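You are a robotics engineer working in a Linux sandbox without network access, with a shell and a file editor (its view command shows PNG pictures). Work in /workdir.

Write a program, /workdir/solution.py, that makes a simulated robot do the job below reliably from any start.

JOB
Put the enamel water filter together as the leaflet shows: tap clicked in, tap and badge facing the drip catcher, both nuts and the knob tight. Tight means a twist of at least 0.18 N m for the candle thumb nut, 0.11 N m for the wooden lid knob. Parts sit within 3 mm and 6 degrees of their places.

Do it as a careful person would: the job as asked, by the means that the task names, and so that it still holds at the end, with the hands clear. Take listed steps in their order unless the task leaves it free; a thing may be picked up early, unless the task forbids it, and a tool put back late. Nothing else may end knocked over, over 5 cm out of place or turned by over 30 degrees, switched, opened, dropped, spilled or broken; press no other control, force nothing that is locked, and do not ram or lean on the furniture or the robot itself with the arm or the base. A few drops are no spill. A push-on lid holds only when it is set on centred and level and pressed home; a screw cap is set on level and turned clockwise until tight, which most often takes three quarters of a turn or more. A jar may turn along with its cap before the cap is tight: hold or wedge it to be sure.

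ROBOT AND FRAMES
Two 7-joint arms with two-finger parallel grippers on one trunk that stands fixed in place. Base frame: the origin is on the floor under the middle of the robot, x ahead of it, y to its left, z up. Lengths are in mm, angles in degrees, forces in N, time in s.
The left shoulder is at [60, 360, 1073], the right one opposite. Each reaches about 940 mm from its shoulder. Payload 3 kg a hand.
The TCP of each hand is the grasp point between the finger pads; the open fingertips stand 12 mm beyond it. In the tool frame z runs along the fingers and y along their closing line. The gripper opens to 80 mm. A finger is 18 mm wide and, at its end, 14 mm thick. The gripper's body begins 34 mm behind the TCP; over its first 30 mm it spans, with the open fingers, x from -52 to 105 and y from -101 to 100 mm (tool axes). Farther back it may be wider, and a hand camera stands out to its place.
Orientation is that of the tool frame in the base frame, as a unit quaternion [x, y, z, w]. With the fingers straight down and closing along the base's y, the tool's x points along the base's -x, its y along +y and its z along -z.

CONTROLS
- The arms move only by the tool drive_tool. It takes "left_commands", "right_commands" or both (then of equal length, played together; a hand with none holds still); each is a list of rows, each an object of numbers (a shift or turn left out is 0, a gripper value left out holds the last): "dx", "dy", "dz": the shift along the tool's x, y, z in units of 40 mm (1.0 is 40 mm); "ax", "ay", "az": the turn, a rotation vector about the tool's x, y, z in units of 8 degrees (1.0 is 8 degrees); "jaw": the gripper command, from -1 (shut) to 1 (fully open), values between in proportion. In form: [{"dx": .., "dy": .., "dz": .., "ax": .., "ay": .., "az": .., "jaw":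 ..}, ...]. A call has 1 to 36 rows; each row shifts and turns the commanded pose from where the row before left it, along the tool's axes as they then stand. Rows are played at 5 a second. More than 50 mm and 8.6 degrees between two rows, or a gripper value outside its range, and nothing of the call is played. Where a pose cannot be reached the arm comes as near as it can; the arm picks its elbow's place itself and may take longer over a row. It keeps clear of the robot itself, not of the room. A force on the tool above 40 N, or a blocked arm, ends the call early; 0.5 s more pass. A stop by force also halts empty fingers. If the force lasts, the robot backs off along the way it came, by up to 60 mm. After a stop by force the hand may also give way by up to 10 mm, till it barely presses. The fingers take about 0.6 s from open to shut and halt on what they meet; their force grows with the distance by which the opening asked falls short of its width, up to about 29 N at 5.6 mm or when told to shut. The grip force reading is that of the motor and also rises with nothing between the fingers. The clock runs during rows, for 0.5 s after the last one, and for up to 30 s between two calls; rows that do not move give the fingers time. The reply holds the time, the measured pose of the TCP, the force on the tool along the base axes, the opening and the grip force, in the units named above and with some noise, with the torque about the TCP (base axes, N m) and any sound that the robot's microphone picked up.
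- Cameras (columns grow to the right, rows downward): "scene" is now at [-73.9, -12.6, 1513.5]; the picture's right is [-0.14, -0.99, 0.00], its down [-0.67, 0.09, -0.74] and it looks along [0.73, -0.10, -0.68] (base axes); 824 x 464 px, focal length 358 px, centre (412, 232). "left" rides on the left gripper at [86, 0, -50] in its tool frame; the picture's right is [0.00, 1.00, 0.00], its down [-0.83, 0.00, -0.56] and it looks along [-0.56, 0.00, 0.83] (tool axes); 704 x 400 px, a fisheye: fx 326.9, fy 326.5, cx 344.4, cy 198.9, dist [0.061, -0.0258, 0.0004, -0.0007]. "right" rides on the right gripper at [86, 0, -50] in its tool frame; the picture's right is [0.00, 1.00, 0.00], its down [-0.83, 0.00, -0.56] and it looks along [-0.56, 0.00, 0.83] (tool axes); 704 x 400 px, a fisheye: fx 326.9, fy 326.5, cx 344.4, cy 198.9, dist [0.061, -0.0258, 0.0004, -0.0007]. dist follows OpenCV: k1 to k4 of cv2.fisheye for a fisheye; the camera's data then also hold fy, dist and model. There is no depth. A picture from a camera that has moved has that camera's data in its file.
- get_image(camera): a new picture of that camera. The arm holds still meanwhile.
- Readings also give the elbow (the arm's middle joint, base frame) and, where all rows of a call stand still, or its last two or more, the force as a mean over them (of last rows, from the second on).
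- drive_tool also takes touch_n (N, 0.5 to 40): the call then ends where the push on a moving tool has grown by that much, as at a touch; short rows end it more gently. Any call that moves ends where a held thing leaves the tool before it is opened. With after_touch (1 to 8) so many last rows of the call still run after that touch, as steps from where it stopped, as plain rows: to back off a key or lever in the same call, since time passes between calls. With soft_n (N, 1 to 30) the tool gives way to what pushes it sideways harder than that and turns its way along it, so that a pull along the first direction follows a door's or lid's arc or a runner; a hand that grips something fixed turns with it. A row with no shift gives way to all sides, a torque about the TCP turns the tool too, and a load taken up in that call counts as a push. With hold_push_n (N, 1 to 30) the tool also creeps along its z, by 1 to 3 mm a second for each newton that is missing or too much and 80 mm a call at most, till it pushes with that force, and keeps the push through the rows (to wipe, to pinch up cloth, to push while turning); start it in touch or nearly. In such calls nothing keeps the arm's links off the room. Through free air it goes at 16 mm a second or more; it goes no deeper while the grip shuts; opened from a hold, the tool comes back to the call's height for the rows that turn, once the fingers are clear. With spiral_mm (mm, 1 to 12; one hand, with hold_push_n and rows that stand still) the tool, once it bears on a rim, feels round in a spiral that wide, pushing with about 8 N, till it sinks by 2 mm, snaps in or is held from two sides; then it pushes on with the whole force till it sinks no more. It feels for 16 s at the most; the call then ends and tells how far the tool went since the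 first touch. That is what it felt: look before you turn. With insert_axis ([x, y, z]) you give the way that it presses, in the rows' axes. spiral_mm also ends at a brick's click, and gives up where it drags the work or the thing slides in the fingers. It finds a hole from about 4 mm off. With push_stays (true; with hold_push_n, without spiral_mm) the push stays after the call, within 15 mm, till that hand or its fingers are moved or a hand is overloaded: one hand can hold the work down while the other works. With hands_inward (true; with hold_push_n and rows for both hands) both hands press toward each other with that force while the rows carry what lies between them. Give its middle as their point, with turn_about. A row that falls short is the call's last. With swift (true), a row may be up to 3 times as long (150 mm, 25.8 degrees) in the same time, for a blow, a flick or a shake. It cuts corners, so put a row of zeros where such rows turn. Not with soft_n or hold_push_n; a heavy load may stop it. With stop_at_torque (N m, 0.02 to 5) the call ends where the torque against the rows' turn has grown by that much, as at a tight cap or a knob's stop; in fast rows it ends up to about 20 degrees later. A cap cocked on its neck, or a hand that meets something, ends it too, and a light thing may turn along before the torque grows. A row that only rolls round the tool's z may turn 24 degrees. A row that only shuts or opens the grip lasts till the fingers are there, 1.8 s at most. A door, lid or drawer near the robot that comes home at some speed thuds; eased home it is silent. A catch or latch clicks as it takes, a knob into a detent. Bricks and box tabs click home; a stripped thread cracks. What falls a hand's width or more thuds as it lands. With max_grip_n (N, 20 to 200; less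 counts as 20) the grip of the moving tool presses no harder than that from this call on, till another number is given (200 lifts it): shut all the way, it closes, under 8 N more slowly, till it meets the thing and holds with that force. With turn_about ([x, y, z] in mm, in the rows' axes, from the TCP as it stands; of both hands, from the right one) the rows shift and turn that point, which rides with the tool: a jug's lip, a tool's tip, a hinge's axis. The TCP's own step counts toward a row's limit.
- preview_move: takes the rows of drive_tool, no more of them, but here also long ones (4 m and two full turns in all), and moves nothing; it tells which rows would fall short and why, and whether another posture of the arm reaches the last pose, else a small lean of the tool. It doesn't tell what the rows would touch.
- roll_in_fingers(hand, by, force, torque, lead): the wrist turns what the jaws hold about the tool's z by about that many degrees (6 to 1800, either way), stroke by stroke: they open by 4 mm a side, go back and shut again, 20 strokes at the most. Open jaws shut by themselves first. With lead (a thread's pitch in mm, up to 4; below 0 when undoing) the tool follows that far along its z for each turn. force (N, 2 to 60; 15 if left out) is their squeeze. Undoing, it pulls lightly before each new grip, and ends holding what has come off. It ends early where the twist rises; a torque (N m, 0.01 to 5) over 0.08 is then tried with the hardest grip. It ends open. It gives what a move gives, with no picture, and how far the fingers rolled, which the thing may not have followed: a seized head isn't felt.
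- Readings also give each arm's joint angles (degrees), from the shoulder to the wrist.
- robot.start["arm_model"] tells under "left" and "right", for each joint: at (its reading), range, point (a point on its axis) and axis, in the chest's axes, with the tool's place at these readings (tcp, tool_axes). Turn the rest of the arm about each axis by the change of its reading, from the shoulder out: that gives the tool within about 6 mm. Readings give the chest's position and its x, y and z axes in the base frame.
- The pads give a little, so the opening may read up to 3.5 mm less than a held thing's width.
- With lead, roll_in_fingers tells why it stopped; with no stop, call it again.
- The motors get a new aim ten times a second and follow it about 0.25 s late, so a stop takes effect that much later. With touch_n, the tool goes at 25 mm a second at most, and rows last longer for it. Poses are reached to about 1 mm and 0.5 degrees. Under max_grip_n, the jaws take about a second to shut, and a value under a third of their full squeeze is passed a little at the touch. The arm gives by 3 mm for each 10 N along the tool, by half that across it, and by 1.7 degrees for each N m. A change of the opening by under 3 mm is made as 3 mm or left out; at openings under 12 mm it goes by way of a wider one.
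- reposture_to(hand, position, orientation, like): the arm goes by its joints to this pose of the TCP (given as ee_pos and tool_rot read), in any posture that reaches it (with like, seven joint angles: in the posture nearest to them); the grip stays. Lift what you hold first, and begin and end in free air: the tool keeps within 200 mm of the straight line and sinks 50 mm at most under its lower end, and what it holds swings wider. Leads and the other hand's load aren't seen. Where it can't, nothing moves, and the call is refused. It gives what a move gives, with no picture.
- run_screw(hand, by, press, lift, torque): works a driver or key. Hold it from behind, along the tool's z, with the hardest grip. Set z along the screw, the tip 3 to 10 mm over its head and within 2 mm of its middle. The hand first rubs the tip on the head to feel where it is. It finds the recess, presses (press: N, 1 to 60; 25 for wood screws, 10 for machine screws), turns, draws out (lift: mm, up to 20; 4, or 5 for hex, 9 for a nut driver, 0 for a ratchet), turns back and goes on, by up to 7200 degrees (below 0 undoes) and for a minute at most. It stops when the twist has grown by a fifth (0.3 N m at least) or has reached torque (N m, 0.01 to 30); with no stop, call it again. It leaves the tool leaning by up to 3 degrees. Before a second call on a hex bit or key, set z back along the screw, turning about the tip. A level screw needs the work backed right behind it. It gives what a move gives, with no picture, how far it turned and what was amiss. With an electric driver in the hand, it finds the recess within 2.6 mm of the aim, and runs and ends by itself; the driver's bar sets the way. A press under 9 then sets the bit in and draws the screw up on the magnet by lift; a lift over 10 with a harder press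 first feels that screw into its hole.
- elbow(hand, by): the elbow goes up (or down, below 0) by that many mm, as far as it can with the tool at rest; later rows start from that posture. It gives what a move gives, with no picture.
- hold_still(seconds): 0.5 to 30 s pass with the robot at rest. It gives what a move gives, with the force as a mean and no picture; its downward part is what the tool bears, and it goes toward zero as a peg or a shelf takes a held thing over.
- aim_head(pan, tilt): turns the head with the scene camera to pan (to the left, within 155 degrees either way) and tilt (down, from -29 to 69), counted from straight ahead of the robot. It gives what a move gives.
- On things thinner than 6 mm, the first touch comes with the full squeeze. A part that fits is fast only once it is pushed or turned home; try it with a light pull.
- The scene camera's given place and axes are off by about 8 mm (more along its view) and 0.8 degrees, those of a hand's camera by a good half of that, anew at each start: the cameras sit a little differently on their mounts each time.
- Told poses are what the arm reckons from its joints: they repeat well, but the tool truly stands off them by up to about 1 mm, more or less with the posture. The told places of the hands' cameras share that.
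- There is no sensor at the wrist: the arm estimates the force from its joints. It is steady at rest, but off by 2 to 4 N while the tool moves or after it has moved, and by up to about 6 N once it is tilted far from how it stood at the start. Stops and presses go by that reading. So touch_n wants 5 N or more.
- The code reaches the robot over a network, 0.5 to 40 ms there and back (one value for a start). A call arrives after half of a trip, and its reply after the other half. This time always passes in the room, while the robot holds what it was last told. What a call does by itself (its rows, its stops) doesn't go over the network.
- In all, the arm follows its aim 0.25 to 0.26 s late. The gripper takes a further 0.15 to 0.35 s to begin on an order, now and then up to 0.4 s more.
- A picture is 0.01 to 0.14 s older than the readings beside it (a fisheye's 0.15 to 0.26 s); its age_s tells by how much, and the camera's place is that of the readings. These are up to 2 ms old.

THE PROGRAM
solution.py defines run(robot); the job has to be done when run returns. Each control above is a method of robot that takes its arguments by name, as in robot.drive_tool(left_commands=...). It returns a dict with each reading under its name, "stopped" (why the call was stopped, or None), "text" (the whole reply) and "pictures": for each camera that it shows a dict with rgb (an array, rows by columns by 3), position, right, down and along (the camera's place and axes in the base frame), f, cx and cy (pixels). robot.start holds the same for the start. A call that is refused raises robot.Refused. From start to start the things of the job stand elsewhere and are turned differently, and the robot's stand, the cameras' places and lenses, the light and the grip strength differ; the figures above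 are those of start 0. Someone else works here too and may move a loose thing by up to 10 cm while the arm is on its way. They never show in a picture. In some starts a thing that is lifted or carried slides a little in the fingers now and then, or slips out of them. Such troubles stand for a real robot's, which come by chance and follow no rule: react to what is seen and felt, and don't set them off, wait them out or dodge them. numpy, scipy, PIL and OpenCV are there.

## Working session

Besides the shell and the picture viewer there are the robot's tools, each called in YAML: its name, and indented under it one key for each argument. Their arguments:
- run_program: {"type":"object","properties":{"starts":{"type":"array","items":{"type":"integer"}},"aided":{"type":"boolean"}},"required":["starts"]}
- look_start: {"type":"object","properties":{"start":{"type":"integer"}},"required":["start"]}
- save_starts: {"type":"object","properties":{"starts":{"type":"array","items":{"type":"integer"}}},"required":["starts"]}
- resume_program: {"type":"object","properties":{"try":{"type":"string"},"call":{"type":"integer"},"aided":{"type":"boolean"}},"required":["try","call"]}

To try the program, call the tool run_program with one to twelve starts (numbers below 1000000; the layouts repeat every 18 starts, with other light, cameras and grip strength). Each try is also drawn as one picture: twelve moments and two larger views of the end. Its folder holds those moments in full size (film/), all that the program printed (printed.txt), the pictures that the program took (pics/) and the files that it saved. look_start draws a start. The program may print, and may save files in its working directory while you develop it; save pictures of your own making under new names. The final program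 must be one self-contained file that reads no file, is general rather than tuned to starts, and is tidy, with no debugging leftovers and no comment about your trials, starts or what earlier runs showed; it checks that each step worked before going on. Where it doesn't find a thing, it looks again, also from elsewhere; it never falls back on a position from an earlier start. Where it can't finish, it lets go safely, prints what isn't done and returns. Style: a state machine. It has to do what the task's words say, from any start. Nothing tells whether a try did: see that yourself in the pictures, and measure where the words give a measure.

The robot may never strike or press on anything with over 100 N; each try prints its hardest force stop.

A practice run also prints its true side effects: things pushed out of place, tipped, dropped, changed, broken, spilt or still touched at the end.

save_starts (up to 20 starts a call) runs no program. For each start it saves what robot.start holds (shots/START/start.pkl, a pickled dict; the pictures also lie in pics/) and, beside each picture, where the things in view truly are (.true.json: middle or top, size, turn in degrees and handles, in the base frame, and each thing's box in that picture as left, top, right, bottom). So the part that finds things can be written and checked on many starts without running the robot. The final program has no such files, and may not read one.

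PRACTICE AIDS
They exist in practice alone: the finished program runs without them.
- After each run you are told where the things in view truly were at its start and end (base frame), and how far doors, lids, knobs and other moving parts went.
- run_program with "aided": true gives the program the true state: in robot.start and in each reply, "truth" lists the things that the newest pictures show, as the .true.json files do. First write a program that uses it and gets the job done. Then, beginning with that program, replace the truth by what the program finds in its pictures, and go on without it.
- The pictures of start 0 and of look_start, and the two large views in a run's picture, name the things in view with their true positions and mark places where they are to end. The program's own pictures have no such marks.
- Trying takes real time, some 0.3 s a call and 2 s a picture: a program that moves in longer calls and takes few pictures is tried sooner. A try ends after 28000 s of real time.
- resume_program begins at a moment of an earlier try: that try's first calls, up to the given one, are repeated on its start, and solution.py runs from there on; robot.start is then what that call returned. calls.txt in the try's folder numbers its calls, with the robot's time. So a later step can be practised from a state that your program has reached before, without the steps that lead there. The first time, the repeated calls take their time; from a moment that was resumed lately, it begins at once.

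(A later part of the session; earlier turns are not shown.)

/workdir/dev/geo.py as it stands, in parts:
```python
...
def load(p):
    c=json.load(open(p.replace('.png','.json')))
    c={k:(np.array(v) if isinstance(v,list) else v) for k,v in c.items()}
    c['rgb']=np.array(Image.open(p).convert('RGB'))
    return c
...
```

run_program:
  starts: [8000,8001,8002,8003,8004,8005,8006,8007,8008,8009,8010,8011]

```text
start 8000: the program ran to its end; ended at 1863 s after 1104 calls; force stops 0; side effects: none; picture: runs/093_start8000/film.png
truly, at the start (base frame, mm): oak filter stand middle [839.0, -13.0, 767.0], turned -89.0 degrees; drip catcher middle [606.0, 187.0, 741.0], turned 172.0 degrees; enamel tank middle [774.0, 247.0, 790.0], turned -88.0 degrees; enamel top chamber middle [823.0, -265.0, 790.0], turned 14.0 degrees; candle seal middle [612.0, 67.0, 735.0], turned 45.0 degrees; filter candle middle [575.0, -214.0, 766.0], turned -79.0 degrees; candle seal middle [677.0, -346.0, 735.0], turned -164.0 degrees; filter candle middle [762.0, -420.0, 766.0], turned 123.0 degrees; enamel lid middle [795.0, 502.0, 755.0], turned 156.0 degrees; push-in tap middle [615.0, 327.0, 772.0], turned -55.0 degrees; candle thumb nut middle [570.0, -293.0, 737.0], turned 125.0 degrees; candle thumb nut middle [774.0, -519.0, 737.0], turned -26.0 degrees; wooden lid knob middle [612.0, -123.0, 741.0], turned -91.0 degrees; tap rest middle [609.0, 322.0, 742.0], turned -55.0 degrees
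truly, at the end (base frame, mm): oak filter stand middle [663.0, -48.0, 767.0], turned -89.0 degrees; drip catcher middle [559.0, -48.0, 755.0], turned 91.0 degrees; enamel tank middle [707.0, -47.0, 856.0], turned -90.0 degrees; enamel top chamber middle [707.0, -48.0, 966.0], turned -90.0 degrees; enamel lid middle [707.0, -47.0, 1044.0], turned 124.0 degrees; push-in tap middle [589.0, -47.0, 837.0], turned -90.0 degrees; wooden lid knob middle [707.0, -47.0, 1070.0], turned -123.0 degrees; tap rest middle [609.0, 322.0, 742.0], turned -55.0 degrees; bean packet middle [728.0, 740.0, 750.0], turned -6.0 degrees
truly, parts that move: yellow mailer right inner wall turns from 90 (shut) to 0 (open) degrees: 0 at the start, 0 to 0 on the way, 0 at the end
The water filter is put together.

start 8001: the program ran to its end; ended at 1739 s after 1033 calls; force stops 0; side effects: none; picture: runs/093_start8001/film.png
truly, at the start (base frame, mm): oak filter stand middle [789.0, 26.0, 767.0], turned -87.0 degrees; drip catcher middle [655.0, 213.0, 741.0], turned 94.0 degrees; enamel tank middle [839.0, 309.0, 790.0], turned -84.0 degrees; enamel top chamber middle [838.0, -227.0, 790.0], turned -89.0 degrees; candle seal middle [586.0, -8.0, 735.0], turned -139.0 degrees; filter candle middle [662.0, -444.0, 766.0], turned 154.0 degrees; candle seal middle [646.0, -130.0, 735.0], turned 10.0 degrees; filter candle middle [814.0, -369.0, 766.0], turned -21.0 degrees; enamel lid middle [715.0, 551.0, 755.0], turned 62.0 degrees; push-in tap middle [645.0, 323.0, 772.0], turned -112.0 degrees; candle thumb nut middle [688.0, -184.0, 737.0], turned 60.0 degrees; candle thumb nut middle [558.0, 110.0, 737.0], turned 139.0 degrees; wooden lid knob middle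 [633.0, -294.0, 741.0], turned -173.0 degrees; tap rest middle [638.0, 326.0, 742.0], turned -112.0 degrees
truly, at the end (base frame, mm): oak filter stand middle [666.0, -36.0, 767.0], turned -83.0 degrees; drip catcher middle [563.0, -48.0, 755.0], turned 98.0 degrees; enamel tank middle [710.0, -30.0, 856.0], turned -81.0 degrees; enamel top chamber middle [708.0, -30.0, 966.0], turned -82.0 degrees; enamel lid middle [709.0, -31.0, 1044.0], turned 8.0 degrees; push-in tap middle [593.0, -47.0, 837.0], turned -81.0 degrees; wooden lid knob middle [709.0, -31.0, 1070.0], turned -47.0 degrees; tap rest middle [638.0, 326.0, 742.0], turned -112.0 degrees
truly, parts that move: yellow mailer right inner wall turns from 90 (shut) to 0 (open) degrees: 0 at the start, 0 to 0 on the way, 0 at the end
The water filter is put together.

start 8002: the program ran to its end; ended at 1901 s after 1131 calls; force stops 0; side effects: none; picture: runs/093_start8002/film.png
truly, at the start (base frame, mm): oak filter stand middle [783.0, -73.0, 767.0], turned -91.0 degrees; drip catcher middle [611.0, 91.0, 741.0], turned -144.0 degrees; enamel tank middle [826.0, 149.0, 790.0], turned -101.0 degrees; enamel top chamber middle [879.0, -331.0, 790.0], turned 122.0 degrees; candle seal middle [589.0, -83.0, 735.0], turned 172.0 degrees; filter candle middle [668.0, -244.0, 766.0], turned -163.0 degrees; candle seal middle [579.0, -167.0, 735.0], turned -37.0 degrees; filter candle middle [679.0, -487.0, 766.0], turned -26.0 degrees; enamel lid middle [775.0, 420.0, 755.0], turned 11.0 degrees; push-in tap middle [593.0, 279.0, 772.0], turned -110.0 degrees; candle thumb nut middle [566.0, -454.0, 737.0], turned 146.0 degrees; candle thumb nut middle [898.0, -517.0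, 737.0], turned 115.0 degrees; wooden lid knob middle [628.0, -323.0, 741.0], turned -63.0 degrees; tap rest middle [585.0, 281.0, 742.0], turned -110.0 degrees
truly, at the end (base frame, mm): oak filter stand middle [665.0, -82.0, 767.0], turned -91.0 degrees; drip catcher middle [561.0, -81.0, 755.0], turned 89.0 degrees; enamel tank middle [709.0, -82.0, 856.0], turned -91.0 degrees; enamel top chamber middle [709.0, -84.0, 966.0], turned -91.0 degrees; enamel lid middle [710.0, -83.0, 1044.0], turned -51.0 degrees; push-in tap middle [591.0, -80.0, 837.0], turned -91.0 degrees; wooden lid knob middle [710.0, -83.0, 1070.0], turned -54.0 degrees; tap rest middle [585.0, 281.0, 742.0], turned -110.0 degrees; bean packet middle [728.0, 690.0, 750.0], turned -6.0 degrees
truly, parts that move: yellow mailer right inner wall turns from 90 (shut) to 0 (open) degrees: 0 at the start, 0 to 0 on the way, 0 at the end
the top chamber has slid in the fingers and is taken anew
place_lid: the lid is no longer in the fingers
The water filter is put together.

start 8003: the program ran to its end; ended at 1849 s after 1087 calls; force stops 0; side effects: none; picture: runs/093_start8003/film.png
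truly, at the start (base frame, mm): oak filter stand middle [816.0, -42.0, 767.0], turned -96.0 degrees; drip catcher middle [648.0, 145.0, 741.0], turned -170.0 degrees; enamel tank middle [844.0, 239.0, 790.0], turned -81.0 degrees; enamel top chamber middle [849.0, -312.0, 790.0], turned -128.0 degrees; candle seal middle [590.0, 3.0, 735.0], turned 174.0 degrees; filter candle middle [669.0, -394.0, 766.0], turned 65.0 degrees; candle seal middle [625.0, -135.0, 735.0], turned 73.0 degrees; filter candle middle [729.0, -510.0, 766.0], turned 52.0 degrees; enamel lid middle [810.0, 511.0, 755.0], turned -9.0 degrees; push-in tap middle [603.0, 341.0, 772.0], turned -112.0 degrees; candle thumb nut middle [694.0, -284.0, 737.0], turned 0.0 degrees; candle thumb nut middle [592.0, -208.0, 737.0], turned -1.0 degrees; wooden lid knob middle [606.0, -293.0, 741.0], turned -63.0 degrees; tap rest middle [595.0, 344.0, 742.0], turned -112.0 degrees
truly, at the end (base frame, mm): oak filter stand middle [666.0, -34.0, 767.0], turned -91.0 degrees; drip catcher middle [562.0, -33.0, 755.0], turned 89.0 degrees; enamel tank middle [710.0, -34.0, 856.0], turned -92.0 degrees; enamel top chamber middle [708.0, -35.0, 966.0], turned -91.0 degrees; enamel lid middle [709.0, -35.0, 1044.0], turned -60.0 degrees; push-in tap middle [592.0, -31.0, 837.0], turned -92.0 degrees; wooden lid knob middle [709.0, -35.0, 1070.0], turned -23.0 degrees; tap rest middle [595.0, 344.0, 742.0], turned -112.0 degrees; bean packet middle [728.0, 740.0, 750.0], turned -6.0 degrees
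truly, parts that move: yellow mailer right inner wall turns from 90 (shut) to 0 (open) degrees: 0 at the start, 0 to 0 on the way, 0 at the end
The water filter is put together.

start 8004: the program ran to its end; ended at 2226 s after 1336 calls; force stops 0; side effects: none; picture: runs/093_start8004/film.png
truly, at the start (base frame, mm): oak filter stand middle [775.0, 77.0, 767.0], turned -92.0 degrees; drip catcher middle [672.0, 333.0, 741.0], turned -71.0 degrees; enamel tank middle [839.0, 308.0, 790.0], turned -71.0 degrees; enamel top chamber middle [914.0, -175.0, 790.0], turned 27.0 degrees; candle seal middle [662.0, -77.0, 735.0], turned -28.0 degrees; filter candle middle [595.0, -345.0, 766.0], turned -76.0 degrees; candle seal middle [780.0, -349.0, 735.0], turned -176.0 degrees; filter candle middle [715.0, -144.0, 766.0], turned -140.0 degrees; enamel lid middle [770.0, 559.0, 755.0], turned 103.0 degrees; push-in tap middle [614.0, 437.0, 772.0], turned -55.0 degrees; candle thumb nut middle [593.0, -58.0, 737.0], turned 168.0 degrees; candle thumb nut middle [596.0, -121.0, 737.0], turned 144.0 degrees; wooden lid knob middle [660.0, -297.0, 741.0], turned 63.0 degrees; tap rest middle [608.0, 432.0, 742.0], turned -55.0 degrees
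truly, at the end (base frame, mm): oak filter stand middle [666.0, -5.0, 767.0], turned -83.0 degrees; drip catcher middle [563.0, -19.0, 755.0], turned -83.0 degrees; enamel tank middle [709.0, 1.0, 856.0], turned -83.0 degrees; enamel top chamber middle [708.0, 1.0, 966.0], turned -82.0 degrees; enamel lid middle [709.0, 2.0, 1044.0], turned 20.0 degrees; push-in tap middle [592.0, -13.0, 837.0], turned -83.0 degrees; wooden lid knob middle [709.0, 2.0, 1070.0], turned 144.0 degrees; tap rest middle [608.0, 432.0, 742.0], turned -55.0 degrees
truly, parts that move: yellow mailer right inner wall turns from 90 (shut) to 0 (open) degrees: 0 at the start, 0 to 0 on the way, 0 at the end
place_candles: the filter candle is no longer in the fingers
stand_up: the filter candle is no longer in the fingers
The water filter is put together.

start 8005: the program ran to its end; ended at 1677 s after 997 calls; force stops 0; side effects: none; picture: runs/093_start8005/film.png
truly, at the start (base frame, mm): oak filter stand middle [763.0, -54.0, 767.0], turned -90.0 degrees; drip catcher middle [597.0, 178.0, 741.0], turned 100.0 degrees; enamel tank middle [798.0, 165.0, 790.0], turned -90.0 degrees; enamel top chamber middle [809.0, -301.0, 790.0], turned -89.0 degrees; candle seal middle [624.0, 90.0, 735.0], turned -140.0 degrees; filter candle middle [612.0, -533.0, 766.0], turned 85.0 degrees; candle seal middle [567.0, -208.0, 735.0], turned 114.0 degrees; filter candle middle [738.0, -440.0, 766.0], turned 164.0 degrees; enamel lid middle [820.0, 420.0, 755.0], turned 66.0 degrees; push-in tap middle [609.0, 280.0, 772.0], turned -73.0 degrees; candle thumb nut middle [575.0, -86.0, 737.0], turned 136.0 degrees; candle thumb nut middle [777.0, -520.0, 737.0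], turned 43.0 degrees; wooden lid knob middle [670.0, -386.0, 741.0], turned -99.0 degrees; tap rest middle [601.0, 277.0, 742.0], turned -73.0 degrees
truly, at the end (base frame, mm): oak filter stand middle [665.0, -67.0, 767.0], turned -89.0 degrees; drip catcher middle [561.0, -70.0, 755.0], turned 91.0 degrees; enamel tank middle [709.0, -66.0, 856.0], turned -87.0 degrees; enamel top chamber middle [708.0, -67.0, 966.0], turned -89.0 degrees; enamel lid middle [708.0, -68.0, 1044.0], turned 34.0 degrees; push-in tap middle [591.0, -72.0, 837.0], turned -87.0 degrees; wooden lid knob middle [708.0, -68.0, 1070.0], turned -71.0 degrees; tap rest middle [601.0, 277.0, 742.0], turned -73.0 degrees; bean packet middle [728.0, 690.0, 750.0], turned -6.0 degrees
truly, parts that move: yellow mailer right inner wall turns from 90 (shut) to 0 (open) degrees: 0 at the start, 0 to 0 on the way, 0 at the end
The water filter is put together.

start 8006: the program ran to its end; ended at 1748 s after 1062 calls; force stops 0; side effects: none; picture: runs/093_start8006/film.png
truly, at the start (base frame, mm): oak filter stand middle [784.0, -18.0, 767.0], turned -85.0 degrees; drip catcher middle [626.0, 234.0, 741.0], turned 122.0 degrees; enamel tank middle [833.0, 204.0, 790.0], turned -88.0 degrees; enamel top chamber middle [794.0, -270.0, 790.0], turned -93.0 degrees; candle seal middle [648.0, -409.0, 735.0], turned 20.0 degrees; filter candle middle [651.0, -171.0, 766.0], turned -169.0 degrees; candle seal middle [550.0, -372.0, 735.0], turned -60.0 degrees; filter candle middle [790.0, -429.0, 766.0], turned 26.0 degrees; enamel lid middle [828.0, 454.0, 755.0], turned -140.0 degrees; push-in tap middle [640.0, 366.0, 772.0], turned -103.0 degrees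; candle thumb nut middle [651.0, -336.0, 737.0], turned -140.0 degrees; candle thumb nut middle [670.0, -533.0, 737.0], turned -129.0 degrees; wooden lid knob middle [622.0, -246.0, 741.0], turned -127.0 degrees; tap rest middle [632.0, 368.0, 742.0], turned -103.0 degrees
truly, at the end (base frame, mm): oak filter stand middle [663.0, -30.0, 767.0], turned -96.0 degrees; drip catcher middle [560.0, -19.0, 755.0], turned 84.0 degrees; enamel tank middle [707.0, -35.0, 856.0], turned -95.0 degrees; enamel top chamber middle [707.0, -36.0, 966.0], turned -95.0 degrees; enamel lid middle [707.0, -36.0, 1044.0], turned 157.0 degrees; push-in tap middle [589.0, -25.0, 837.0], turned -95.0 degrees; wooden lid knob middle [707.0, -36.0, 1070.0], turned -61.0 degrees; tap rest middle [632.0, 368.0, 742.0], turned -104.0 degrees; bean packet middle [728.0, 740.0, 750.0], turned -6.0 degrees
place_candles: the filter candle is no longer in the fingers
The water filter is put together.

start 8007: the program ran to its end; ended at 1786 s after 1065 calls; force stops 0; side effects: none; picture: runs/093_start8007/film.png
truly, at the start (base frame, mm): oak filter stand middle [764.0, 96.0, 767.0], turned -86.0 degrees; drip catcher middle [577.0, 307.0, 741.0], turned 125.0 degrees; enamel tank middle [757.0, 343.0, 790.0], turned 86.0 degrees; enamel top chamber middle [916.0, -125.0, 790.0], turned 6.0 degrees; candle seal middle [679.0, -96.0, 735.0], turned -44.0 degrees; filter candle middle [698.0, -395.0, 766.0], turned -87.0 degrees; candle seal middle [577.0, 49.0, 735.0], turned 52.0 degrees; filter candle middle [694.0, -174.0, 766.0], turned -140.0 degrees; enamel lid middle [728.0, 617.0, 755.0], turned 52.0 degrees; push-in tap middle [605.0, 423.0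, 772.0], turned -61.0 degrees; candle thumb nut middle [576.0, 151.0, 737.0], turned -167.0 degrees; candle thumb nut middle [574.0, -325.0, 737.0], turned -51.0 degrees; wooden lid knob middle [834.0, -328.0, 741.0], turned -4.0 degrees; tap rest middle [598.0, 419.0, 742.0], turned -61.0 degrees
truly, at the end (base frame, mm): oak filter stand middle [663.0, 3.0, 767.0], turned -83.0 degrees; drip catcher middle [560.0, -9.0, 755.0], turned -83.0 degrees; enamel tank middle [706.0, 9.0, 856.0], turned -83.0 degrees; enamel top chamber middle [706.0, 8.0, 966.0], turned -85.0 degrees; enamel lid middle [705.0, 8.0, 1044.0], turned -35.0 degrees; push-in tap middle [589.0, -6.0, 837.0], turned -83.0 degrees; wooden lid knob middle [705.0, 8.0, 1070.0], turned 74.0 degrees; tap rest middle [598.0, 419.0, 742.0], turned -61.0 degrees
truly, parts that move: yellow mailer right inner wall turns from 90 (shut) to 0 (open) degrees: 0 at the start, 0 to 0 on the way, 0 at the end
The water filter is put together.

start 8008: the program ran to its end; ended at 1794 s after 1052 calls; force stops 0; side effects: none; picture: runs/093_start8008/film.png
truly, at the start (base frame, mm): oak filter stand middle [825.0, -84.0, 767.0], turned -76.0 degrees; drip catcher middle [589.0, 19.0, 741.0], turned -20.0 degrees; enamel tank middle [806.0, 170.0, 790.0], turned -3.0 degrees; enamel top chamber middle [818.0, -327.0, 790.0], turned -95.0 degrees; candle seal middle [602.0, -203.0, 735.0], turned -101.0 degrees; filter candle middle [704.0, -554.0, 766.0], turned -76.0 degrees; candle seal middle [685.0, -328.0, 735.0], turned -78.0 degrees; filter candle middle [667.0, -388.0, 766.0], turned -93.0 degrees; enamel lid middle [746.0, 415.0, 755.0], turned 87.0 degrees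; push-in tap middle [606.0, 199.0, 772.0], turned -126.0 degrees; candle thumb nut middle [769.0, -453.0, 737.0], turned 86.0 degrees; candle thumb nut middle [624.0, -104.0, 737.0], turned -171.0 degrees; wooden lid knob middle [614.0, -265.0, 741.0], turned -21.0 degrees; tap rest middle [600.0, 203.0, 742.0], turned -126.0 degrees
truly, at the end (base frame, mm): oak filter stand middle [664.0, -50.0, 767.0], turned -96.0 degrees; drip catcher middle [560.0, -38.0, 755.0], turned 84.0 degrees; enamel tank middle [707.0, -54.0, 856.0], turned -95.0 degrees; enamel top chamber middle [706.0, -55.0, 966.0], turned -96.0 degrees; enamel lid middle [706.0, -55.0, 1044.0], turned 42.0 degrees; push-in tap middle [589.0, -43.0, 837.0], turned -95.0 degrees; wooden lid knob middle [706.0, -55.0, 1070.0], turned 42.0 degrees; bean packet middle [728.0, 640.0, 750.0], turned -6.0 degrees
truly, parts that move: yellow mailer right inner wall turns from 90 (shut) to 0 (open) degrees: 0 at the start, 0 to 0 on the way, 0 at the end
The water filter is put together.

start 8009: the program ran to its end; ended at 2018 s after 1224 calls; force stops 0; side effects: none; picture: runs/093_start8009/film.png
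truly, at the start (base frame, mm): oak filter stand middle [839.0, 36.0, 767.0], turned -85.0 degrees; drip catcher middle [640.0, 255.0, 741.0], turned 32.0 degrees; enamel tank middle [820.0, 288.0, 790.0], turned 9.0 degrees; enamel top chamber middle [815.0, -234.0, 790.0], turned 153.0 degrees; candle seal middle [652.0, 38.0, 735.0], turned -100.0 degrees; filter candle middle [653.0, -340.0, 766.0], turned -138.0 degrees; candle seal middle [568.0, -435.0, 735.0], turned -178.0 degrees; filter candle middle [621.0, -238.0, 766.0], turned -54.0 degrees; enamel lid middle [717.0, 530.0, 755.0], turned -95.0 degrees; push-in tap middle [634.0, 371.0, 772.0], turned -91.0 degrees; candle thumb nut middle [580.0, -167.0, 737.0], turned -166.0 degrees; candle thumb nut middle [597.0, -78.0, 737.0], turned 124.0 degrees; wooden lid knob middle [559.0, -16.0, 741.0], turned -18.0 degrees; tap rest middle [626.0, 371.0, 742.0], turned -91.0 degrees
truly, at the end (base frame, mm): oak filter stand middle [666.0, -24.0, 767.0], turned -88.0 degrees; drip catcher middle [562.0, -28.0, 755.0], turned -88.0 degrees; enamel tank middle [708.0, -21.0, 856.0], turned -89.0 degrees; enamel top chamber middle [708.0, -22.0, 966.0], turned -87.0 degrees; enamel lid middle [708.0, -22.0, 1044.0], turned -176.0 degrees; push-in tap middle [589.0, -23.0, 837.0], turned -89.0 degrees; wooden lid knob middle [708.0, -22.0, 1070.0], turned 36.0 degrees; tap rest middle [626.0, 371.0, 742.0], turned -91.0 degrees
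place_catcher: the drip catcher is no longer in the fingers
The water filter is put together.

start 8010: the program ran to its end; ended at 1842 s after 1084 calls; force stops 0; side effects: none; picture: runs/093_start8010/film.png
truly, at the start (base frame, mm): oak filter stand middle [812.0, -127.0, 767.0], turned -88.0 degrees; drip catcher middle [629.0, 91.0, 741.0], turned -79.0 degrees; enamel tank middle [853.0, 143.0, 790.0], turned -139.0 degrees; enamel top chamber middle [807.0, -337.0, 790.0], turned -89.0 degrees; candle seal middle [595.0, -37.0, 735.0], turned -99.0 degrees; filter candle middle [656.0, -389.0, 766.0], turned -82.0 degrees; candle seal middle [804.0, -525.0, 735.0], turned 121.0 degrees; filter candle middle [887.0, -560.0, 766.0], turned -118.0 degrees; enamel lid middle [816.0, 416.0, 755.0], turned 157.0 degrees; push-in tap middle [686.0, 185.0, 772.0], turned -109.0 degrees; candle thumb nut middle [608.0, -241.0, 737.0], turned -161.0 degrees; candle thumb nut middle [741.0, -558.0, 737.0], turned -172.0 degrees; wooden lid knob middle [673.0, -605.0, 741.0], turned -35.0 degrees; tap rest middle [679.0, 188.0, 742.0], turned -109.0 degrees
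truly, at the end (base frame, mm): oak filter stand middle [664.0, -81.0, 767.0], turned -90.0 degrees; drip catcher middle [560.0, -81.0, 755.0], turned -90.0 degrees; enamel tank middle [707.0, -81.0, 856.0], turned -90.0 degrees; enamel top chamber middle [706.0, -81.0, 966.0], turned -90.0 degrees; enamel lid middle [706.0, -81.0, 1044.0], turned 132.0 degrees; push-in tap middle [589.0, -80.0, 837.0], turned -90.0 degrees; wooden lid knob middle [706.0, -81.0, 1070.0], turned -30.0 degrees; bean packet middle [728.0, 640.0, 750.0], turned -6.0 degrees
truly, parts that move: yellow mailer right inner wall turns from 90 (shut) to 0 (open) degrees: 0 at the start, 0 to 0 on the way, 0 at the end
The water filter is put together.

start 8011: the program ran to its end; ended at 1786 s after 1065 calls; force stops 0; side effects: none; picture: runs/093_start8011/film.png
truly, at the start (base frame, mm): oak filter stand middle [769.0, 41.0, 767.0], turned -87.0 degrees; drip catcher middle [574.0, 310.0, 741.0], turned -89.0 degrees; enamel tank middle [818.0, 308.0, 790.0], turned -106.0 degrees; enamel top chamber middle [833.0, -172.0, 790.0], turned -92.0 degrees; candle seal middle [583.0, -61.0, 735.0], turned 13.0 degrees; filter candle middle [738.0, -372.0, 766.0], turned -11.0 degrees; candle seal middle [674.0, -234.0, 735.0], turned -14.0 degrees; filter candle middle [627.0, -134.0, 766.0], turned -55.0 degrees; enamel lid middle [745.0, 581.0, 755.0], turned 152.0 degrees; push-in tap middle [615.0, 412.0, 772.0], turned -104.0 degrees; candle thumb nut middle [585.0, 23.0, 737.0], turned -75.0 degrees; candle thumb nut middle [635.0, -373.0, 737.0], turned 100.0 degrees; wooden lid knob middle [866.0, -330.0, 741.0], turned 96.0 degrees; tap rest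 middle [607.0, 414.0, 742.0], turned -104.0 degrees
truly, at the end (base frame, mm): oak filter stand middle [663.0, 11.0, 767.0], turned -84.0 degrees; drip catcher middle [560.0, -1.0, 755.0], turned -84.0 degrees; enamel tank middle [707.0, 16.0, 856.0], turned -83.0 degrees; enamel top chamber middle [705.0, 15.0, 966.0], turned -83.0 degrees; enamel lid middle [706.0, 14.0, 1044.0], turned 65.0 degrees; push-in tap middle [589.0, 2.0, 837.0], turned -83.0 degrees; wooden lid knob middle [706.0, 14.0, 1070.0], turned 144.0 degrees; tap rest middle [607.0, 414.0, 742.0], turned -104.0 degrees
truly, parts that move: yellow mailer right inner wall turns from 90 (shut) to 0 (open) degrees: 0 at the start, 0 to 0 on the way, 0 at the end
The water filter is put together.
```

```bash
cd /workdir && cat > dev/inside.py <<'E'
import sys,glob,os,json,numpy as np
from PIL import Image,ImageDraw
ims=[]
for d in sorted(glob.glob('/workdir/runs/%s_*'%sys.argv[1])):
    P=sorted([p for p in glob.glob(d+'/pics/*.png') if 'scene' not in p],key=lambda p:int(os.path.basename(p).split('_')[0]))
    best=None
    for p in P:
        c=json.load(open(p.replace('.png','.json')))
        if not(1120<c['position'][2]<1175 and abs(c['position'][1])<140 and c['position'][0]<700): continue
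        a=np.array(Image.open(p).convert('RGB')).astype(int)[:, 200:500]
        blue=((a[...,2]-a[...,0]>50)&(a[...,2]-a[...,1]>25))
        if blue.sum()>1500: best=(p,blue)
    p,blue=best; y,x=np.argwhere(blue).mean(0).astype(int)
    im=Image.open(p).convert('RGB').crop((x+200-170,y-100,x+200+170,y+100)).rotate(180)
    ImageDraw.Draw(im).text((4,4),d[-9:]+' '+os.path.basename(p),fill=(255,255,0)); ims.append(im)
S=Image.new('RGB',(4*344,((len(ims)+3)//4)*204))
for k,im in enumerate(ims): S.paste(im,(k%4*344,k//4*204))
S.save('/workdir/pics/o.png')
E
python3 dev/inside.py 093; ls runs/093_start8000 | head
```

```text
calls.txt
film
film.png
pics
printed.txt
solution.py
```

View /workdir/pics/o.png

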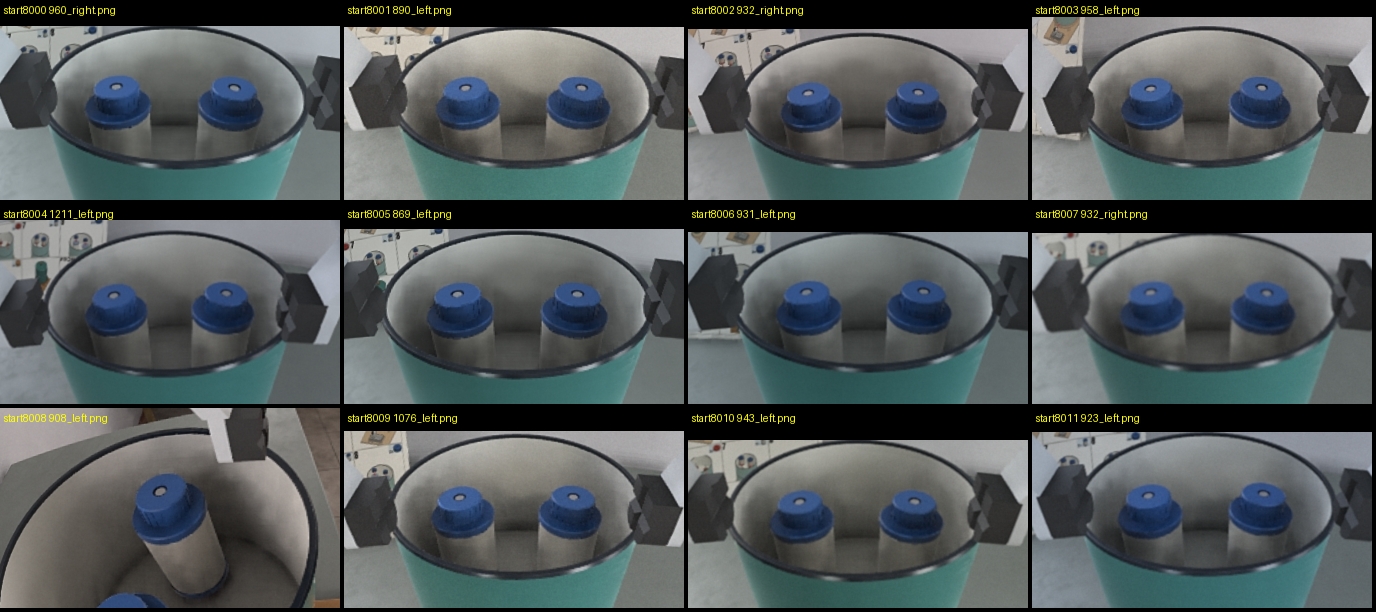

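run_program:
  starts: [9002,9003,9004,9005,9006,9007,9008,9009,9010,9011,9012,9013]

```text
start 9002: the program ran to its end; ended at 1185 s after 632 calls; force stops 0; side effects: none; picture: runs/094_start9002/film.png
truly, at the start (base frame, mm): oak filter stand middle [791.0, 102.0, 767.0], turned -86.0 degrees; drip catcher middle [563.0, 249.0, 741.0], turned -82.0 degrees; enamel tank middle [886.0, 333.0, 790.0], turned -86.0 degrees; enamel top chamber middle [929.0, -167.0, 790.0], turned -32.0 degrees; candle seal middle [552.0, -81.0, 735.0], turned -156.0 degrees; filter candle middle [931.0, -332.0, 766.0], turned -50.0 degrees; candle seal middle [632.0, -358.0, 735.0], turned -169.0 degrees; filter candle middle [575.0, -230.0, 766.0], turned -107.0 degrees; enamel lid middle [827.0, 582.0, 755.0], turned 94.0 degrees; push-in tap middle [721.0, 326.0, 772.0], turned -127.0 degrees; candle thumb nut middle [591.0, 131.0, 737.0], turned 1.0 degrees; candle thumb nut middle [718.0, -118.0, 737.0], turned 2.0 degrees; wooden lid knob middle [774.0, -216.0, 741.0], turned -166.0 degrees; tap rest middle [714.0, 331.0, 742.0], turned -127.0 degrees
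truly, at the end (base frame, mm): oak filter stand middle [665.0, -33.0, 767.0], turned -87.0 degrees; drip catcher middle [561.0, -37.0, 755.0], turned -87.0 degrees; enamel tank middle [708.0, -31.0, 856.0], turned -87.0 degrees; enamel top chamber middle [707.0, -31.0, 966.0], turned -86.0 degrees; filter candle middle [915.0, -257.0, 751.0], turned -9.0 degrees; filter candle middle [705.0, 9.0, 966.0], turned -87.0 degrees; enamel lid middle [827.0, 582.0, 755.0], turned 94.0 degrees; push-in tap middle [590.0, -37.0, 837.0], turned -87.0 degrees; candle thumb nut middle [651.0, 444.0, 737.0], turned 1.0 degrees; candle thumb nut middle [757.0, -330.0, 737.0], turned 92.0 degrees; wooden lid knob middle [774.0, -216.0, 741.0], turned -166.0 degrees; tap rest middle [714.0, 331.0, 742.0], turned -127.0 degrees
place_stand: the fingers did not close on the candle seal
place_candles: the filter candle is no longer in the fingers
stand_up: no hand can take the fallen filter candle
stand_up: no hand can take the fallen filter candle
stand_up: no hand can take the fallen filter candle
stand_up: no hand can take the fallen filter candle
stand_up: no hand can take the fallen filter candle
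stand_up: no hand can take the fallen filter candle
Not done: lid, filter candle, lid knob, thumb nut, thumb nut

start 9003: the program ran to its end; ended at 1734 s after 1065 calls; force stops 0; side effects: none; picture: runs/094_start9003/film.png
truly, at the start (base frame, mm): oak filter stand middle [749.0, -21.0, 767.0], turned -86.0 degrees; drip catcher middle [644.0, 161.0, 741.0], turned -108.0 degrees; enamel tank middle [867.0, 218.0, 790.0], turned -79.0 degrees; enamel top chamber middle [886.0, -240.0, 790.0], turned -1.0 degrees; candle seal middle [680.0, -347.0, 735.0], turned 58.0 degrees; filter candle middle [733.0, -210.0, 766.0], turned -129.0 degrees; candle seal middle [753.0, -481.0, 735.0], turned 164.0 degrees; filter candle middle [592.0, -249.0, 766.0], turned 36.0 degrees; enamel lid middle [799.0, 433.0, 755.0], turned 178.0 degrees; push-in tap middle [682.0, 292.0, 772.0], turned -95.0 degrees; candle thumb nut middle [619.0, -171.0, 737.0], turned -117.0 degrees; candle thumb nut middle [626.0, -448.0, 737.0], turned 77.0 degrees; wooden lid knob middle [755.0, -311.0, 741.0], turned 12.0 degrees; tap rest middle [674.0, 293.0, 742.0], turned -95.0 degrees
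truly, at the end (base frame, mm): oak filter stand middle [665.0, -26.0, 767.0], turned -89.0 degrees; drip catcher middle [561.0, -29.0, 755.0], turned 91.0 degrees; enamel tank middle [709.0, -25.0, 856.0], turned -89.0 degrees; enamel top chamber middle [709.0, -25.0, 966.0], turned -89.0 degrees; enamel lid middle [709.0, -26.0, 1044.0], turned 116.0 degrees; push-in tap middle [590.0, -27.0, 837.0], turned -89.0 degrees; wooden lid knob middle [709.0, -26.0, 1070.0], turned 69.0 degrees; tap rest middle [674.0, 293.0, 742.0], turned -95.0 degrees; bean packet middle [728.0, 740.0, 750.0], turned -6.0 degrees
place_tank: the tank is no longer in the fingers
The water filter is put together.

start 9004: the program ran to its end; ended at 1747 s after 1005 calls; force stops 0; side effects: none; picture: runs/094_start9004/film.png
truly, at the start (base frame, mm): oak filter stand middle [776.0, -110.0, 767.0], turned -90.0 degrees; drip catcher middle [625.0, 61.0, 741.0], turned 67.0 degrees; enamel tank middle [876.0, 120.0, 790.0], turned -103.0 degrees; enamel top chamber middle [875.0, -346.0, 790.0], turned -160.0 degrees; candle seal middle [596.0, -253.0, 735.0], turned 95.0 degrees; filter candle middle [655.0, -370.0, 766.0], turned -133.0 degrees; candle seal middle [841.0, -493.0, 735.0], turned -144.0 degrees; filter candle middle [691.0, -502.0, 766.0], turned 140.0 degrees; enamel lid middle [722.0, 355.0, 755.0], turned -79.0 degrees; push-in tap middle [607.0, 177.0, 772.0], turned -112.0 degrees; candle thumb nut middle [591.0, -189.0, 737.0], turned 30.0 degrees; candle thumb nut middle [573.0, -468.0, 737.0], turned -126.0 degrees; wooden lid knob middle [613.0, -611.0, 741.0], turned -79.0 degrees; tap rest middle [600.0, 180.0, 742.0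], turned -112.0 degrees
truly, at the end (base frame, mm): oak filter stand middle [664.0, -111.0, 767.0], turned -90.0 degrees; drip catcher middle [560.0, -112.0, 755.0], turned 90.0 degrees; enamel tank middle [709.0, -111.0, 856.0], turned -90.0 degrees; enamel top chamber middle [707.0, -111.0, 966.0], turned -90.0 degrees; enamel lid middle [707.0, -112.0, 1044.0], turned 176.0 degrees; push-in tap middle [590.0, -110.0, 837.0], turned -90.0 degrees; wooden lid knob middle [707.0, -112.0, 1070.0], turned -64.0 degrees; bean packet middle [728.0, 640.0, 750.0], turned -6.0 degrees
truly, parts that move: yellow mailer right inner wall turns from 90 (shut) to 0 (open) degrees: 0 at the start, 0 to 0 on the way, 0 at the end
The water filter is put together.

start 9005: the program ran to its end; ended at 1821 s after 1079 calls; force stops 0; side effects: none; picture: runs/094_start9005/film.png
truly, at the start (base frame, mm): oak filter stand middle [776.0, 90.0, 767.0], turned -90.0 degrees; drip catcher middle [608.0, 270.0, 741.0], turned 20.0 degrees; enamel tank middle [803.0, 307.0, 790.0], turned -92.0 degrees; enamel top chamber middle [889.0, -171.0, 790.0], turned -21.0 degrees; candle seal middle [651.0, -84.0, 735.0], turned -33.0 degrees; filter candle middle [582.0, -45.0, 766.0], turned -119.0 degrees; candle seal middle [583.0, 157.0, 735.0], turned 59.0 degrees; filter candle middle [628.0, -154.0, 766.0], turned -41.0 degrees; enamel lid middle [801.0, 549.0, 755.0], turned -135.0 degrees; push-in tap middle [624.0, 451.0, 772.0], turned -92.0 degrees; candle thumb nut middle [728.0, -194.0, 737.0], turned 9.0 degrees; candle thumb nut middle [617.0, -340.0, 737.0], turned -172.0 degrees; wooden lid knob middle [691.0, -311.0, 741.0],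 turned 60.0 degrees; tap rest middle [616.0, 451.0, 742.0], turned -92.0 degrees
truly, at the end (base frame, mm): oak filter stand middle [665.0, -8.0, 767.0], turned -89.0 degrees; drip catcher middle [561.0, -10.0, 755.0], turned -89.0 degrees; enamel tank middle [709.0, -6.0, 856.0], turned -89.0 degrees; enamel top chamber middle [708.0, -7.0, 966.0], turned -89.0 degrees; enamel lid middle [709.0, -8.0, 1044.0], turned 136.0 degrees; push-in tap middle [590.0, -9.0, 837.0], turned -89.0 degrees; wooden lid knob middle [709.0, -8.0, 1070.0], turned 76.0 degrees; tap rest middle [616.0, 451.0, 742.0], turned -92.0 degrees
The water filter is put together.

start 9006: the program ran to its end; ended at 1660 s after 982 calls; force stops 0; side effects: none; picture: runs/094_start9006/film.png
truly, at the start (base frame, mm): oak filter stand middle [740.0, -28.0, 767.0], turned -88.0 degrees; drip catcher middle [601.0, 232.0, 741.0], turned -86.0 degrees; enamel tank middle [865.0, 210.0, 790.0], turned -83.0 degrees; enamel top chamber middle [850.0, -284.0, 790.0], turned -152.0 degrees; candle seal middle [653.0, -296.0, 735.0], turned -96.0 degrees; filter candle middle [587.0, -467.0, 766.0], turned -152.0 degrees; candle seal middle [582.0, -176.0, 735.0], turned -58.0 degrees; filter candle middle [644.0, -238.0, 766.0], turned -172.0 degrees; enamel lid middle [728.0, 513.0, 755.0], turned 140.0 degrees; push-in tap middle [690.0, 333.0, 772.0], turned -59.0 degrees; candle thumb nut middle [573.0, -238.0, 737.0], turned -45.0 degrees; candle thumb nut middle [693.0, -387.0, 737.0], turned -96.0 degrees; wooden lid knob middle [561.0, -66.0, 741.0], turned 89.0 degrees; tap rest middle [684.0, 329.0, 742.0], turned -59.0 degrees
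truly, at the end (base frame, mm): oak filter stand middle [665.0, -38.0, 767.0], turned -89.0 degrees; drip catcher middle [561.0, -39.0, 755.0], turned -89.0 degrees; enamel tank middle [708.0, -37.0, 856.0], turned -89.0 degrees; enamel top chamber middle [708.0, -37.0, 966.0], turned -90.0 degrees; enamel lid middle [709.0, -38.0, 1044.0], turned 88.0 degrees; push-in tap middle [590.0, -39.0, 837.0], turned -89.0 degrees; wooden lid knob middle [709.0, -38.0, 1070.0], turned 96.0 degrees; tap rest middle [684.0, 329.0, 742.0], turned -59.0 degrees; bean packet middle [728.0, 740.0, 750.0], turned -6.0 degrees
truly, parts that move: yellow mailer right inner wall turns from 90 (shut) to 0 (open) degrees: 0 at the start, 0 to 0 on the way, 0 at the end
The water filter is put together.

start 9007: the program ran to its end; ended at 1898 s after 1122 calls; force stops 0; side effects: none; picture: runs/094_start9007/film.png
truly, at the start (base frame, mm): oak filter stand middle [820.0, 33.0, 767.0], turned -94.0 degrees; drip catcher middle [687.0, 280.0, 741.0], turned -136.0 degrees; enamel tank middle [839.0, 280.0, 790.0], turned -91.0 degrees; enamel top chamber middle [816.0, -210.0, 790.0], turned -87.0 degrees; candle seal middle [571.0, -114.0, 735.0], turned 109.0 degrees; filter candle middle [654.0, -122.0, 766.0], turned -153.0 degrees; candle seal middle [854.0, -342.0, 735.0], turned -156.0 degrees; filter candle middle [648.0, -346.0, 766.0], turned 51.0 degrees; enamel lid middle [824.0, 542.0, 755.0], turned -45.0 degrees; push-in tap middle [695.0, 371.0, 772.0], turned -81.0 degrees; candle thumb nut middle [628.0, 8.0, 737.0], turned -14.0 degrees; candle thumb nut middle [648.0, -280.0, 737.0], turned -67.0 degrees; wooden lid knob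 middle [665.0, -412.0, 741.0], turned 74.0 degrees; tap rest middle [687.0, 370.0, 742.0], turned -81.0 degrees
truly, at the end (base frame, mm): oak filter stand middle [664.0, 20.0, 767.0], turned -90.0 degrees; drip catcher middle [560.0, 19.0, 755.0], turned -90.0 degrees; enamel tank middle [708.0, 20.0, 856.0], turned -89.0 degrees; enamel top chamber middle [708.0, 20.0, 966.0], turned -90.0 degrees; enamel lid middle [709.0, 20.0, 1044.0], turned -160.0 degrees; push-in tap middle [590.0, 18.0, 837.0], turned -89.0 degrees; wooden lid knob middle [709.0, 20.0, 1070.0], turned -117.0 degrees; tap rest middle [687.0, 370.0, 742.0], turned -81.0 degrees
truly, parts that move: yellow mailer right inner wall turns from 90 (shut) to 0 (open) degrees: 0 at the start, 0 to 0 on the way, 0 at the end
The water filter is put together.

start 9008: the program ran to its end; ended at 1718 s after 1025 calls; force stops 0; side effects: none; picture: runs/094_start9008/film.png
truly, at the start (base frame, mm): oak filter stand middle [839.0, -13.0, 767.0], turned -89.0 degrees; drip catcher middle [606.0, 187.0, 741.0], turned 172.0 degrees; enamel tank middle [774.0, 247.0, 790.0], turned -88.0 degrees; enamel top chamber middle [823.0, -265.0, 790.0], turned 14.0 degrees; candle seal middle [612.0, 67.0, 735.0], turned 45.0 degrees; filter candle middle [575.0, -214.0, 766.0], turned -79.0 degrees; candle seal middle [677.0, -346.0, 735.0], turned -164.0 degrees; filter candle middle [762.0, -420.0, 766.0], turned 123.0 degrees; enamel lid middle [795.0, 502.0, 755.0], turned 156.0 degrees; push-in tap middle [615.0, 327.0, 772.0], turned -55.0 degrees; candle thumb nut middle [570.0, -293.0, 737.0], turned 125.0 degrees; candle thumb nut middle [774.0, -519.0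, 737.0], turned -26.0 degrees; wooden lid knob middle [612.0, -123.0, 741.0], turned -91.0 degrees; tap rest middle [609.0, 322.0, 742.0], turned -55.0 degrees
truly, at the end (base frame, mm): oak filter stand middle [664.0, -48.0, 767.0], turned -89.0 degrees; drip catcher middle [560.0, -49.0, 755.0], turned 91.0 degrees; enamel tank middle [708.0, -47.0, 856.0], turned -90.0 degrees; enamel top chamber middle [707.0, -48.0, 966.0], turned -89.0 degrees; enamel lid middle [708.0, -49.0, 1044.0], turned 126.0 degrees; push-in tap middle [589.0, -47.0, 837.0], turned -90.0 degrees; wooden lid knob middle [708.0, -49.0, 1070.0], turned 39.0 degrees; tap rest middle [609.0, 322.0, 742.0], turned -55.0 degrees; bean packet middle [728.0, 740.0, 750.0], turned -6.0 degrees
truly, parts that move: yellow mailer right inner wall turns from 90 (shut) to 0 (open) degrees: 0 at the start, 0 to 0 on the way, 0 at the end
The water filter is put together.

start 9009: the program ran to its end; ended at 1734 s after 1019 calls; force stops 0; side effects: none; picture: runs/094_start9009/film.png
truly, at the start (base frame, mm): oak filter stand middle [789.0, 26.0, 767.0], turned -87.0 degrees; drip catcher middle [655.0, 213.0, 741.0], turned 94.0 degrees; enamel tank middle [839.0, 309.0, 790.0], turned -84.0 degrees; enamel top chamber middle [838.0, -227.0, 790.0], turned -89.0 degrees; candle seal middle [586.0, -8.0, 735.0], turned -139.0 degrees; filter candle middle [662.0, -444.0, 766.0], turned 154.0 degrees; candle seal middle [646.0, -130.0, 735.0], turned 10.0 degrees; filter candle middle [814.0, -369.0, 766.0], turned -21.0 degrees; enamel lid middle [715.0, 551.0, 755.0], turned 62.0 degrees; push-in tap middle [645.0, 323.0, 772.0], turned -112.0 degrees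; candle thumb nut middle [688.0, -184.0, 737.0], turned 60.0 degrees; candle thumb nut middle [558.0, 110.0, 737.0], turned 139.0 degrees; wooden lid knob middle [633.0, -294.0, 741.0], turned -173.0 degrees; tap rest middle [638.0, 326.0, 742.0], turned -112.0 degrees
truly, at the end (base frame, mm): oak filter stand middle [665.0, -38.0, 767.0], turned -83.0 degrees; drip catcher middle [562.0, -49.0, 755.0], turned 97.0 degrees; enamel tank middle [709.0, -34.0, 856.0], turned -82.0 degrees; enamel top chamber middle [708.0, -33.0, 966.0], turned -83.0 degrees; enamel lid middle [708.0, -32.0, 1044.0], turned 3.0 degrees; push-in tap middle [592.0, -49.0, 837.0], turned -82.0 degrees; wooden lid knob middle [708.0, -32.0, 1070.0], turned -52.0 degrees; tap rest middle [638.0, 326.0, 742.0], turned -112.0 degrees
truly, parts that move: yellow mailer right inner wall turns from 90 (shut) to 0 (open) degrees: 0 at the start, 0 to 0 on the way, 0 at the end
The water filter is put together.

start 9010: the program ran to its end; ended at 1831 s after 1095 calls; force stops 0; side effects: none; picture: runs/094_start9010/film.png
truly, at the start (base frame, mm): oak filter stand middle [783.0, -73.0, 767.0], turned -91.0 degrees; drip catcher middle [611.0, 91.0, 741.0], turned -144.0 degrees; enamel tank middle [826.0, 149.0, 790.0], turned -101.0 degrees; enamel top chamber middle [879.0, -331.0, 790.0], turned 122.0 degrees; candle seal middle [589.0, -83.0, 735.0], turned 172.0 degrees; filter candle middle [668.0, -244.0, 766.0], turned -163.0 degrees; candle seal middle [579.0, -167.0, 735.0], turned -37.0 degrees; filter candle middle [679.0, -487.0, 766.0], turned -26.0 degrees; enamel lid middle [775.0, 420.0, 755.0], turned 11.0 degrees; push-in tap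 middle [593.0, 279.0, 772.0], turned -110.0 degrees; candle thumb nut middle [566.0, -454.0, 737.0], turned 146.0 degrees; candle thumb nut middle [898.0, -517.0, 737.0], turned 115.0 degrees; wooden lid knob middle [628.0, -323.0, 741.0], turned -63.0 degrees; tap rest middle [585.0, 281.0, 742.0], turned -110.0 degrees
truly, at the end (base frame, mm): oak filter stand middle [663.0, -78.0, 767.0], turned -90.0 degrees; drip catcher middle [559.0, -79.0, 755.0], turned 90.0 degrees; enamel tank middle [707.0, -78.0, 856.0], turned -91.0 degrees; enamel top chamber middle [707.0, -80.0, 966.0], turned -90.0 degrees; enamel lid middle [706.0, -79.0, 1044.0], turned -29.0 degrees; push-in tap middle [588.0, -77.0, 837.0], turned -91.0 degrees; wooden lid knob middle [706.0, -79.0, 1070.0], turned -89.0 degrees; tap rest middle [585.0, 281.0, 742.0], turned -110.0 degrees; bean packet middle [728.0, 690.0, 750.0], turned -6.0 degrees
truly, parts that move: yellow mailer right inner wall turns from 90 (shut) to 0 (open) degrees: 0 at the start, 0 to 0 on the way, 0 at the end
The water filter is put together.

start 9011: the program ran to its end; ended at 1827 s after 1086 calls; force stops 0; side effects: none; picture: runs/094_start9011/film.png
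truly, at the start (base frame, mm): oak filter stand middle [816.0, -42.0, 767.0], turned -96.0 degrees; drip catcher middle [648.0, 145.0, 741.0], turned -170.0 degrees; enamel tank middle [844.0, 239.0, 790.0], turned -81.0 degrees; enamel top chamber middle [849.0, -312.0, 790.0], turned -128.0 degrees; candle seal middle [590.0, 3.0, 735.0], turned 174.0 degrees; filter candle middle [669.0, -394.0, 766.0], turned 65.0 degrees; candle seal middle [625.0, -135.0, 735.0], turned 73.0 degrees; filter candle middle [729.0, -510.0, 766.0], turned 52.0 degrees; enamel lid middle [810.0, 511.0, 755.0], turned -9.0 degrees; push-in tap middle [603.0, 341.0, 772.0], turned -112.0 degrees; candle thumb nut middle [694.0, -284.0, 737.0], turned 0.0 degrees; candle thumb nut middle [592.0, -208.0, 737.0], turned -1.0 degrees; wooden lid knob middle [606.0, -293.0, 741.0], turned -63.0 degrees; tap rest middle [595.0, 344.0, 742.0], turned -112.0 degrees
truly, at the end (base frame, mm): oak filter stand middle [664.0, -33.0, 767.0], turned -91.0 degrees; drip catcher middle [560.0, -31.0, 755.0], turned 89.0 degrees; enamel tank middle [709.0, -33.0, 856.0], turned -90.0 degrees; enamel top chamber middle [707.0, -33.0, 966.0], turned -90.0 degrees; enamel lid middle [707.0, -33.0, 1044.0], turned -70.0 degrees; push-in tap middle [590.0, -34.0, 837.0], turned -90.0 degrees; wooden lid knob middle [707.0, -33.0, 1070.0], turned -33.0 degrees; tap rest middle [595.0, 344.0, 742.0], turned -112.0 degrees; bean packet middle [728.0, 740.0, 750.0], turned -6.0 degrees
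truly, parts that move: yellow mailer right inner wall turns from 90 (shut) to 0 (open) degrees: 0 at the start, 0 to 0 on the way, 0 at the end
The water filter is put together.

start 9012: the program ran to its end; ended at 2126 s after 1303 calls; force stops 0; side effects: none; picture: runs/094_start9012/film.png
truly, at the start (base frame, mm): oak filter stand middle [775.0, 77.0, 767.0], turned -92.0 degrees; drip catcher middle [672.0, 333.0, 741.0], turned -71.0 degrees; enamel tank middle [839.0, 308.0, 790.0], turned -71.0 degrees; enamel top chamber middle [914.0, -175.0, 790.0], turned 27.0 degrees; candle seal middle [662.0, -77.0, 735.0], turned -28.0 degrees; filter candle middle [595.0, -345.0, 766.0], turned -76.0 degrees; candle seal middle [780.0, -349.0, 735.0], turned -176.0 degrees; filter candle middle [715.0, -144.0, 766.0], turned -140.0 degrees; enamel lid middle [770.0, 559.0, 755.0], turned 103.0 degrees; push-in tap middle [614.0, 437.0, 772.0], turned -55.0 degrees; candle thumb nut middle [593.0, -58.0, 737.0], turned 168.0 degrees; candle thumb nut middle [596.0, -121.0, 737.0], turned 144.0 degrees; wooden lid knob middle [660.0, -297.0, 741.0], turned 63.0 degrees; tap rest middle [608.0, 432.0, 742.0], turned -55.0 degrees
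truly, at the end (base frame, mm): oak filter stand middle [665.0, -4.0, 767.0], turned -82.0 degrees; drip catcher middle [562.0, -18.0, 755.0], turned -82.0 degrees; enamel tank middle [709.0, 2.0, 856.0], turned -82.0 degrees; enamel top chamber middle [708.0, 1.0, 966.0], turned -82.0 degrees; enamel lid middle [709.0, 2.0, 1044.0], turned 20.0 degrees; push-in tap middle [592.0, -16.0, 837.0], turned -82.0 degrees; wooden lid knob middle [709.0, 2.0, 1070.0], turned 69.0 degrees; tap rest middle [608.0, 432.0, 742.0], turned -55.0 degrees
truly, parts that move: yellow mailer right inner wall turns from 90 (shut) to 0 (open) degrees: 0 at the start, 0 to 0 on the way, 0 at the end
place_catcher: the drip catcher is no longer in the fingers
The water filter is put together.

start 9013: the program ran to its end; ended at 1811 s after 1076 calls; force stops 0; side effects: none; picture: runs/094_start9013/film.png
truly, at the start (base frame, mm): oak filter stand middle [763.0, -54.0, 767.0], turned -90.0 degrees; drip catcher middle [597.0, 178.0, 741.0], turned 100.0 degrees; enamel tank middle [798.0, 165.0, 790.0], turned -90.0 degrees; enamel top chamber middle [809.0, -301.0, 790.0], turned -89.0 degrees; candle seal middle [624.0, 90.0, 735.0], turned -140.0 degrees; filter candle middle [612.0, -533.0, 766.0], turned 85.0 degrees; candle seal middle [567.0, -208.0, 735.0], turned 114.0 degrees; filter candle middle [738.0, -440.0, 766.0], turned 164.0 degrees; enamel lid middle [820.0, 420.0, 755.0], turned 66.0 degrees; push-in tap middle [609.0, 280.0, 772.0], turned -73.0 degrees; candle thumb nut middle [575.0, -86.0, 737.0], turned 136.0 degrees; candle thumb nut middle [777.0, -520.0, 737.0], turned 43.0 degrees; wooden lid knob middle [670.0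, -386.0, 741.0], turned -99.0 degrees; tap rest middle [601.0, 277.0, 742.0], turned -73.0 degrees
truly, at the end (base frame, mm): oak filter stand middle [665.0, -58.0, 767.0], turned -89.0 degrees; drip catcher middle [561.0, -60.0, 755.0], turned 91.0 degrees; enamel tank middle [708.0, -59.0, 856.0], turned -88.0 degrees; enamel top chamber middle [707.0, -60.0, 966.0], turned -89.0 degrees; enamel lid middle [707.0, -58.0, 1044.0], turned 32.0 degrees; push-in tap middle [590.0, -63.0, 837.0], turned -88.0 degrees; wooden lid knob middle [707.0, -58.0, 1070.0], turned -88.0 degrees; tap rest middle [601.0, 277.0, 742.0], turned -73.0 degrees; bean packet middle [728.0, 690.0, 750.0], turned -6.0 degrees
truly, parts that move: yellow mailer right inner wall turns from 90 (shut) to 0 (open) degrees: 0 at the start, 0 to 0 on the way, 0 at the end
place_candles: the fingers did not close on the filter candle
The water filter is put together.
```

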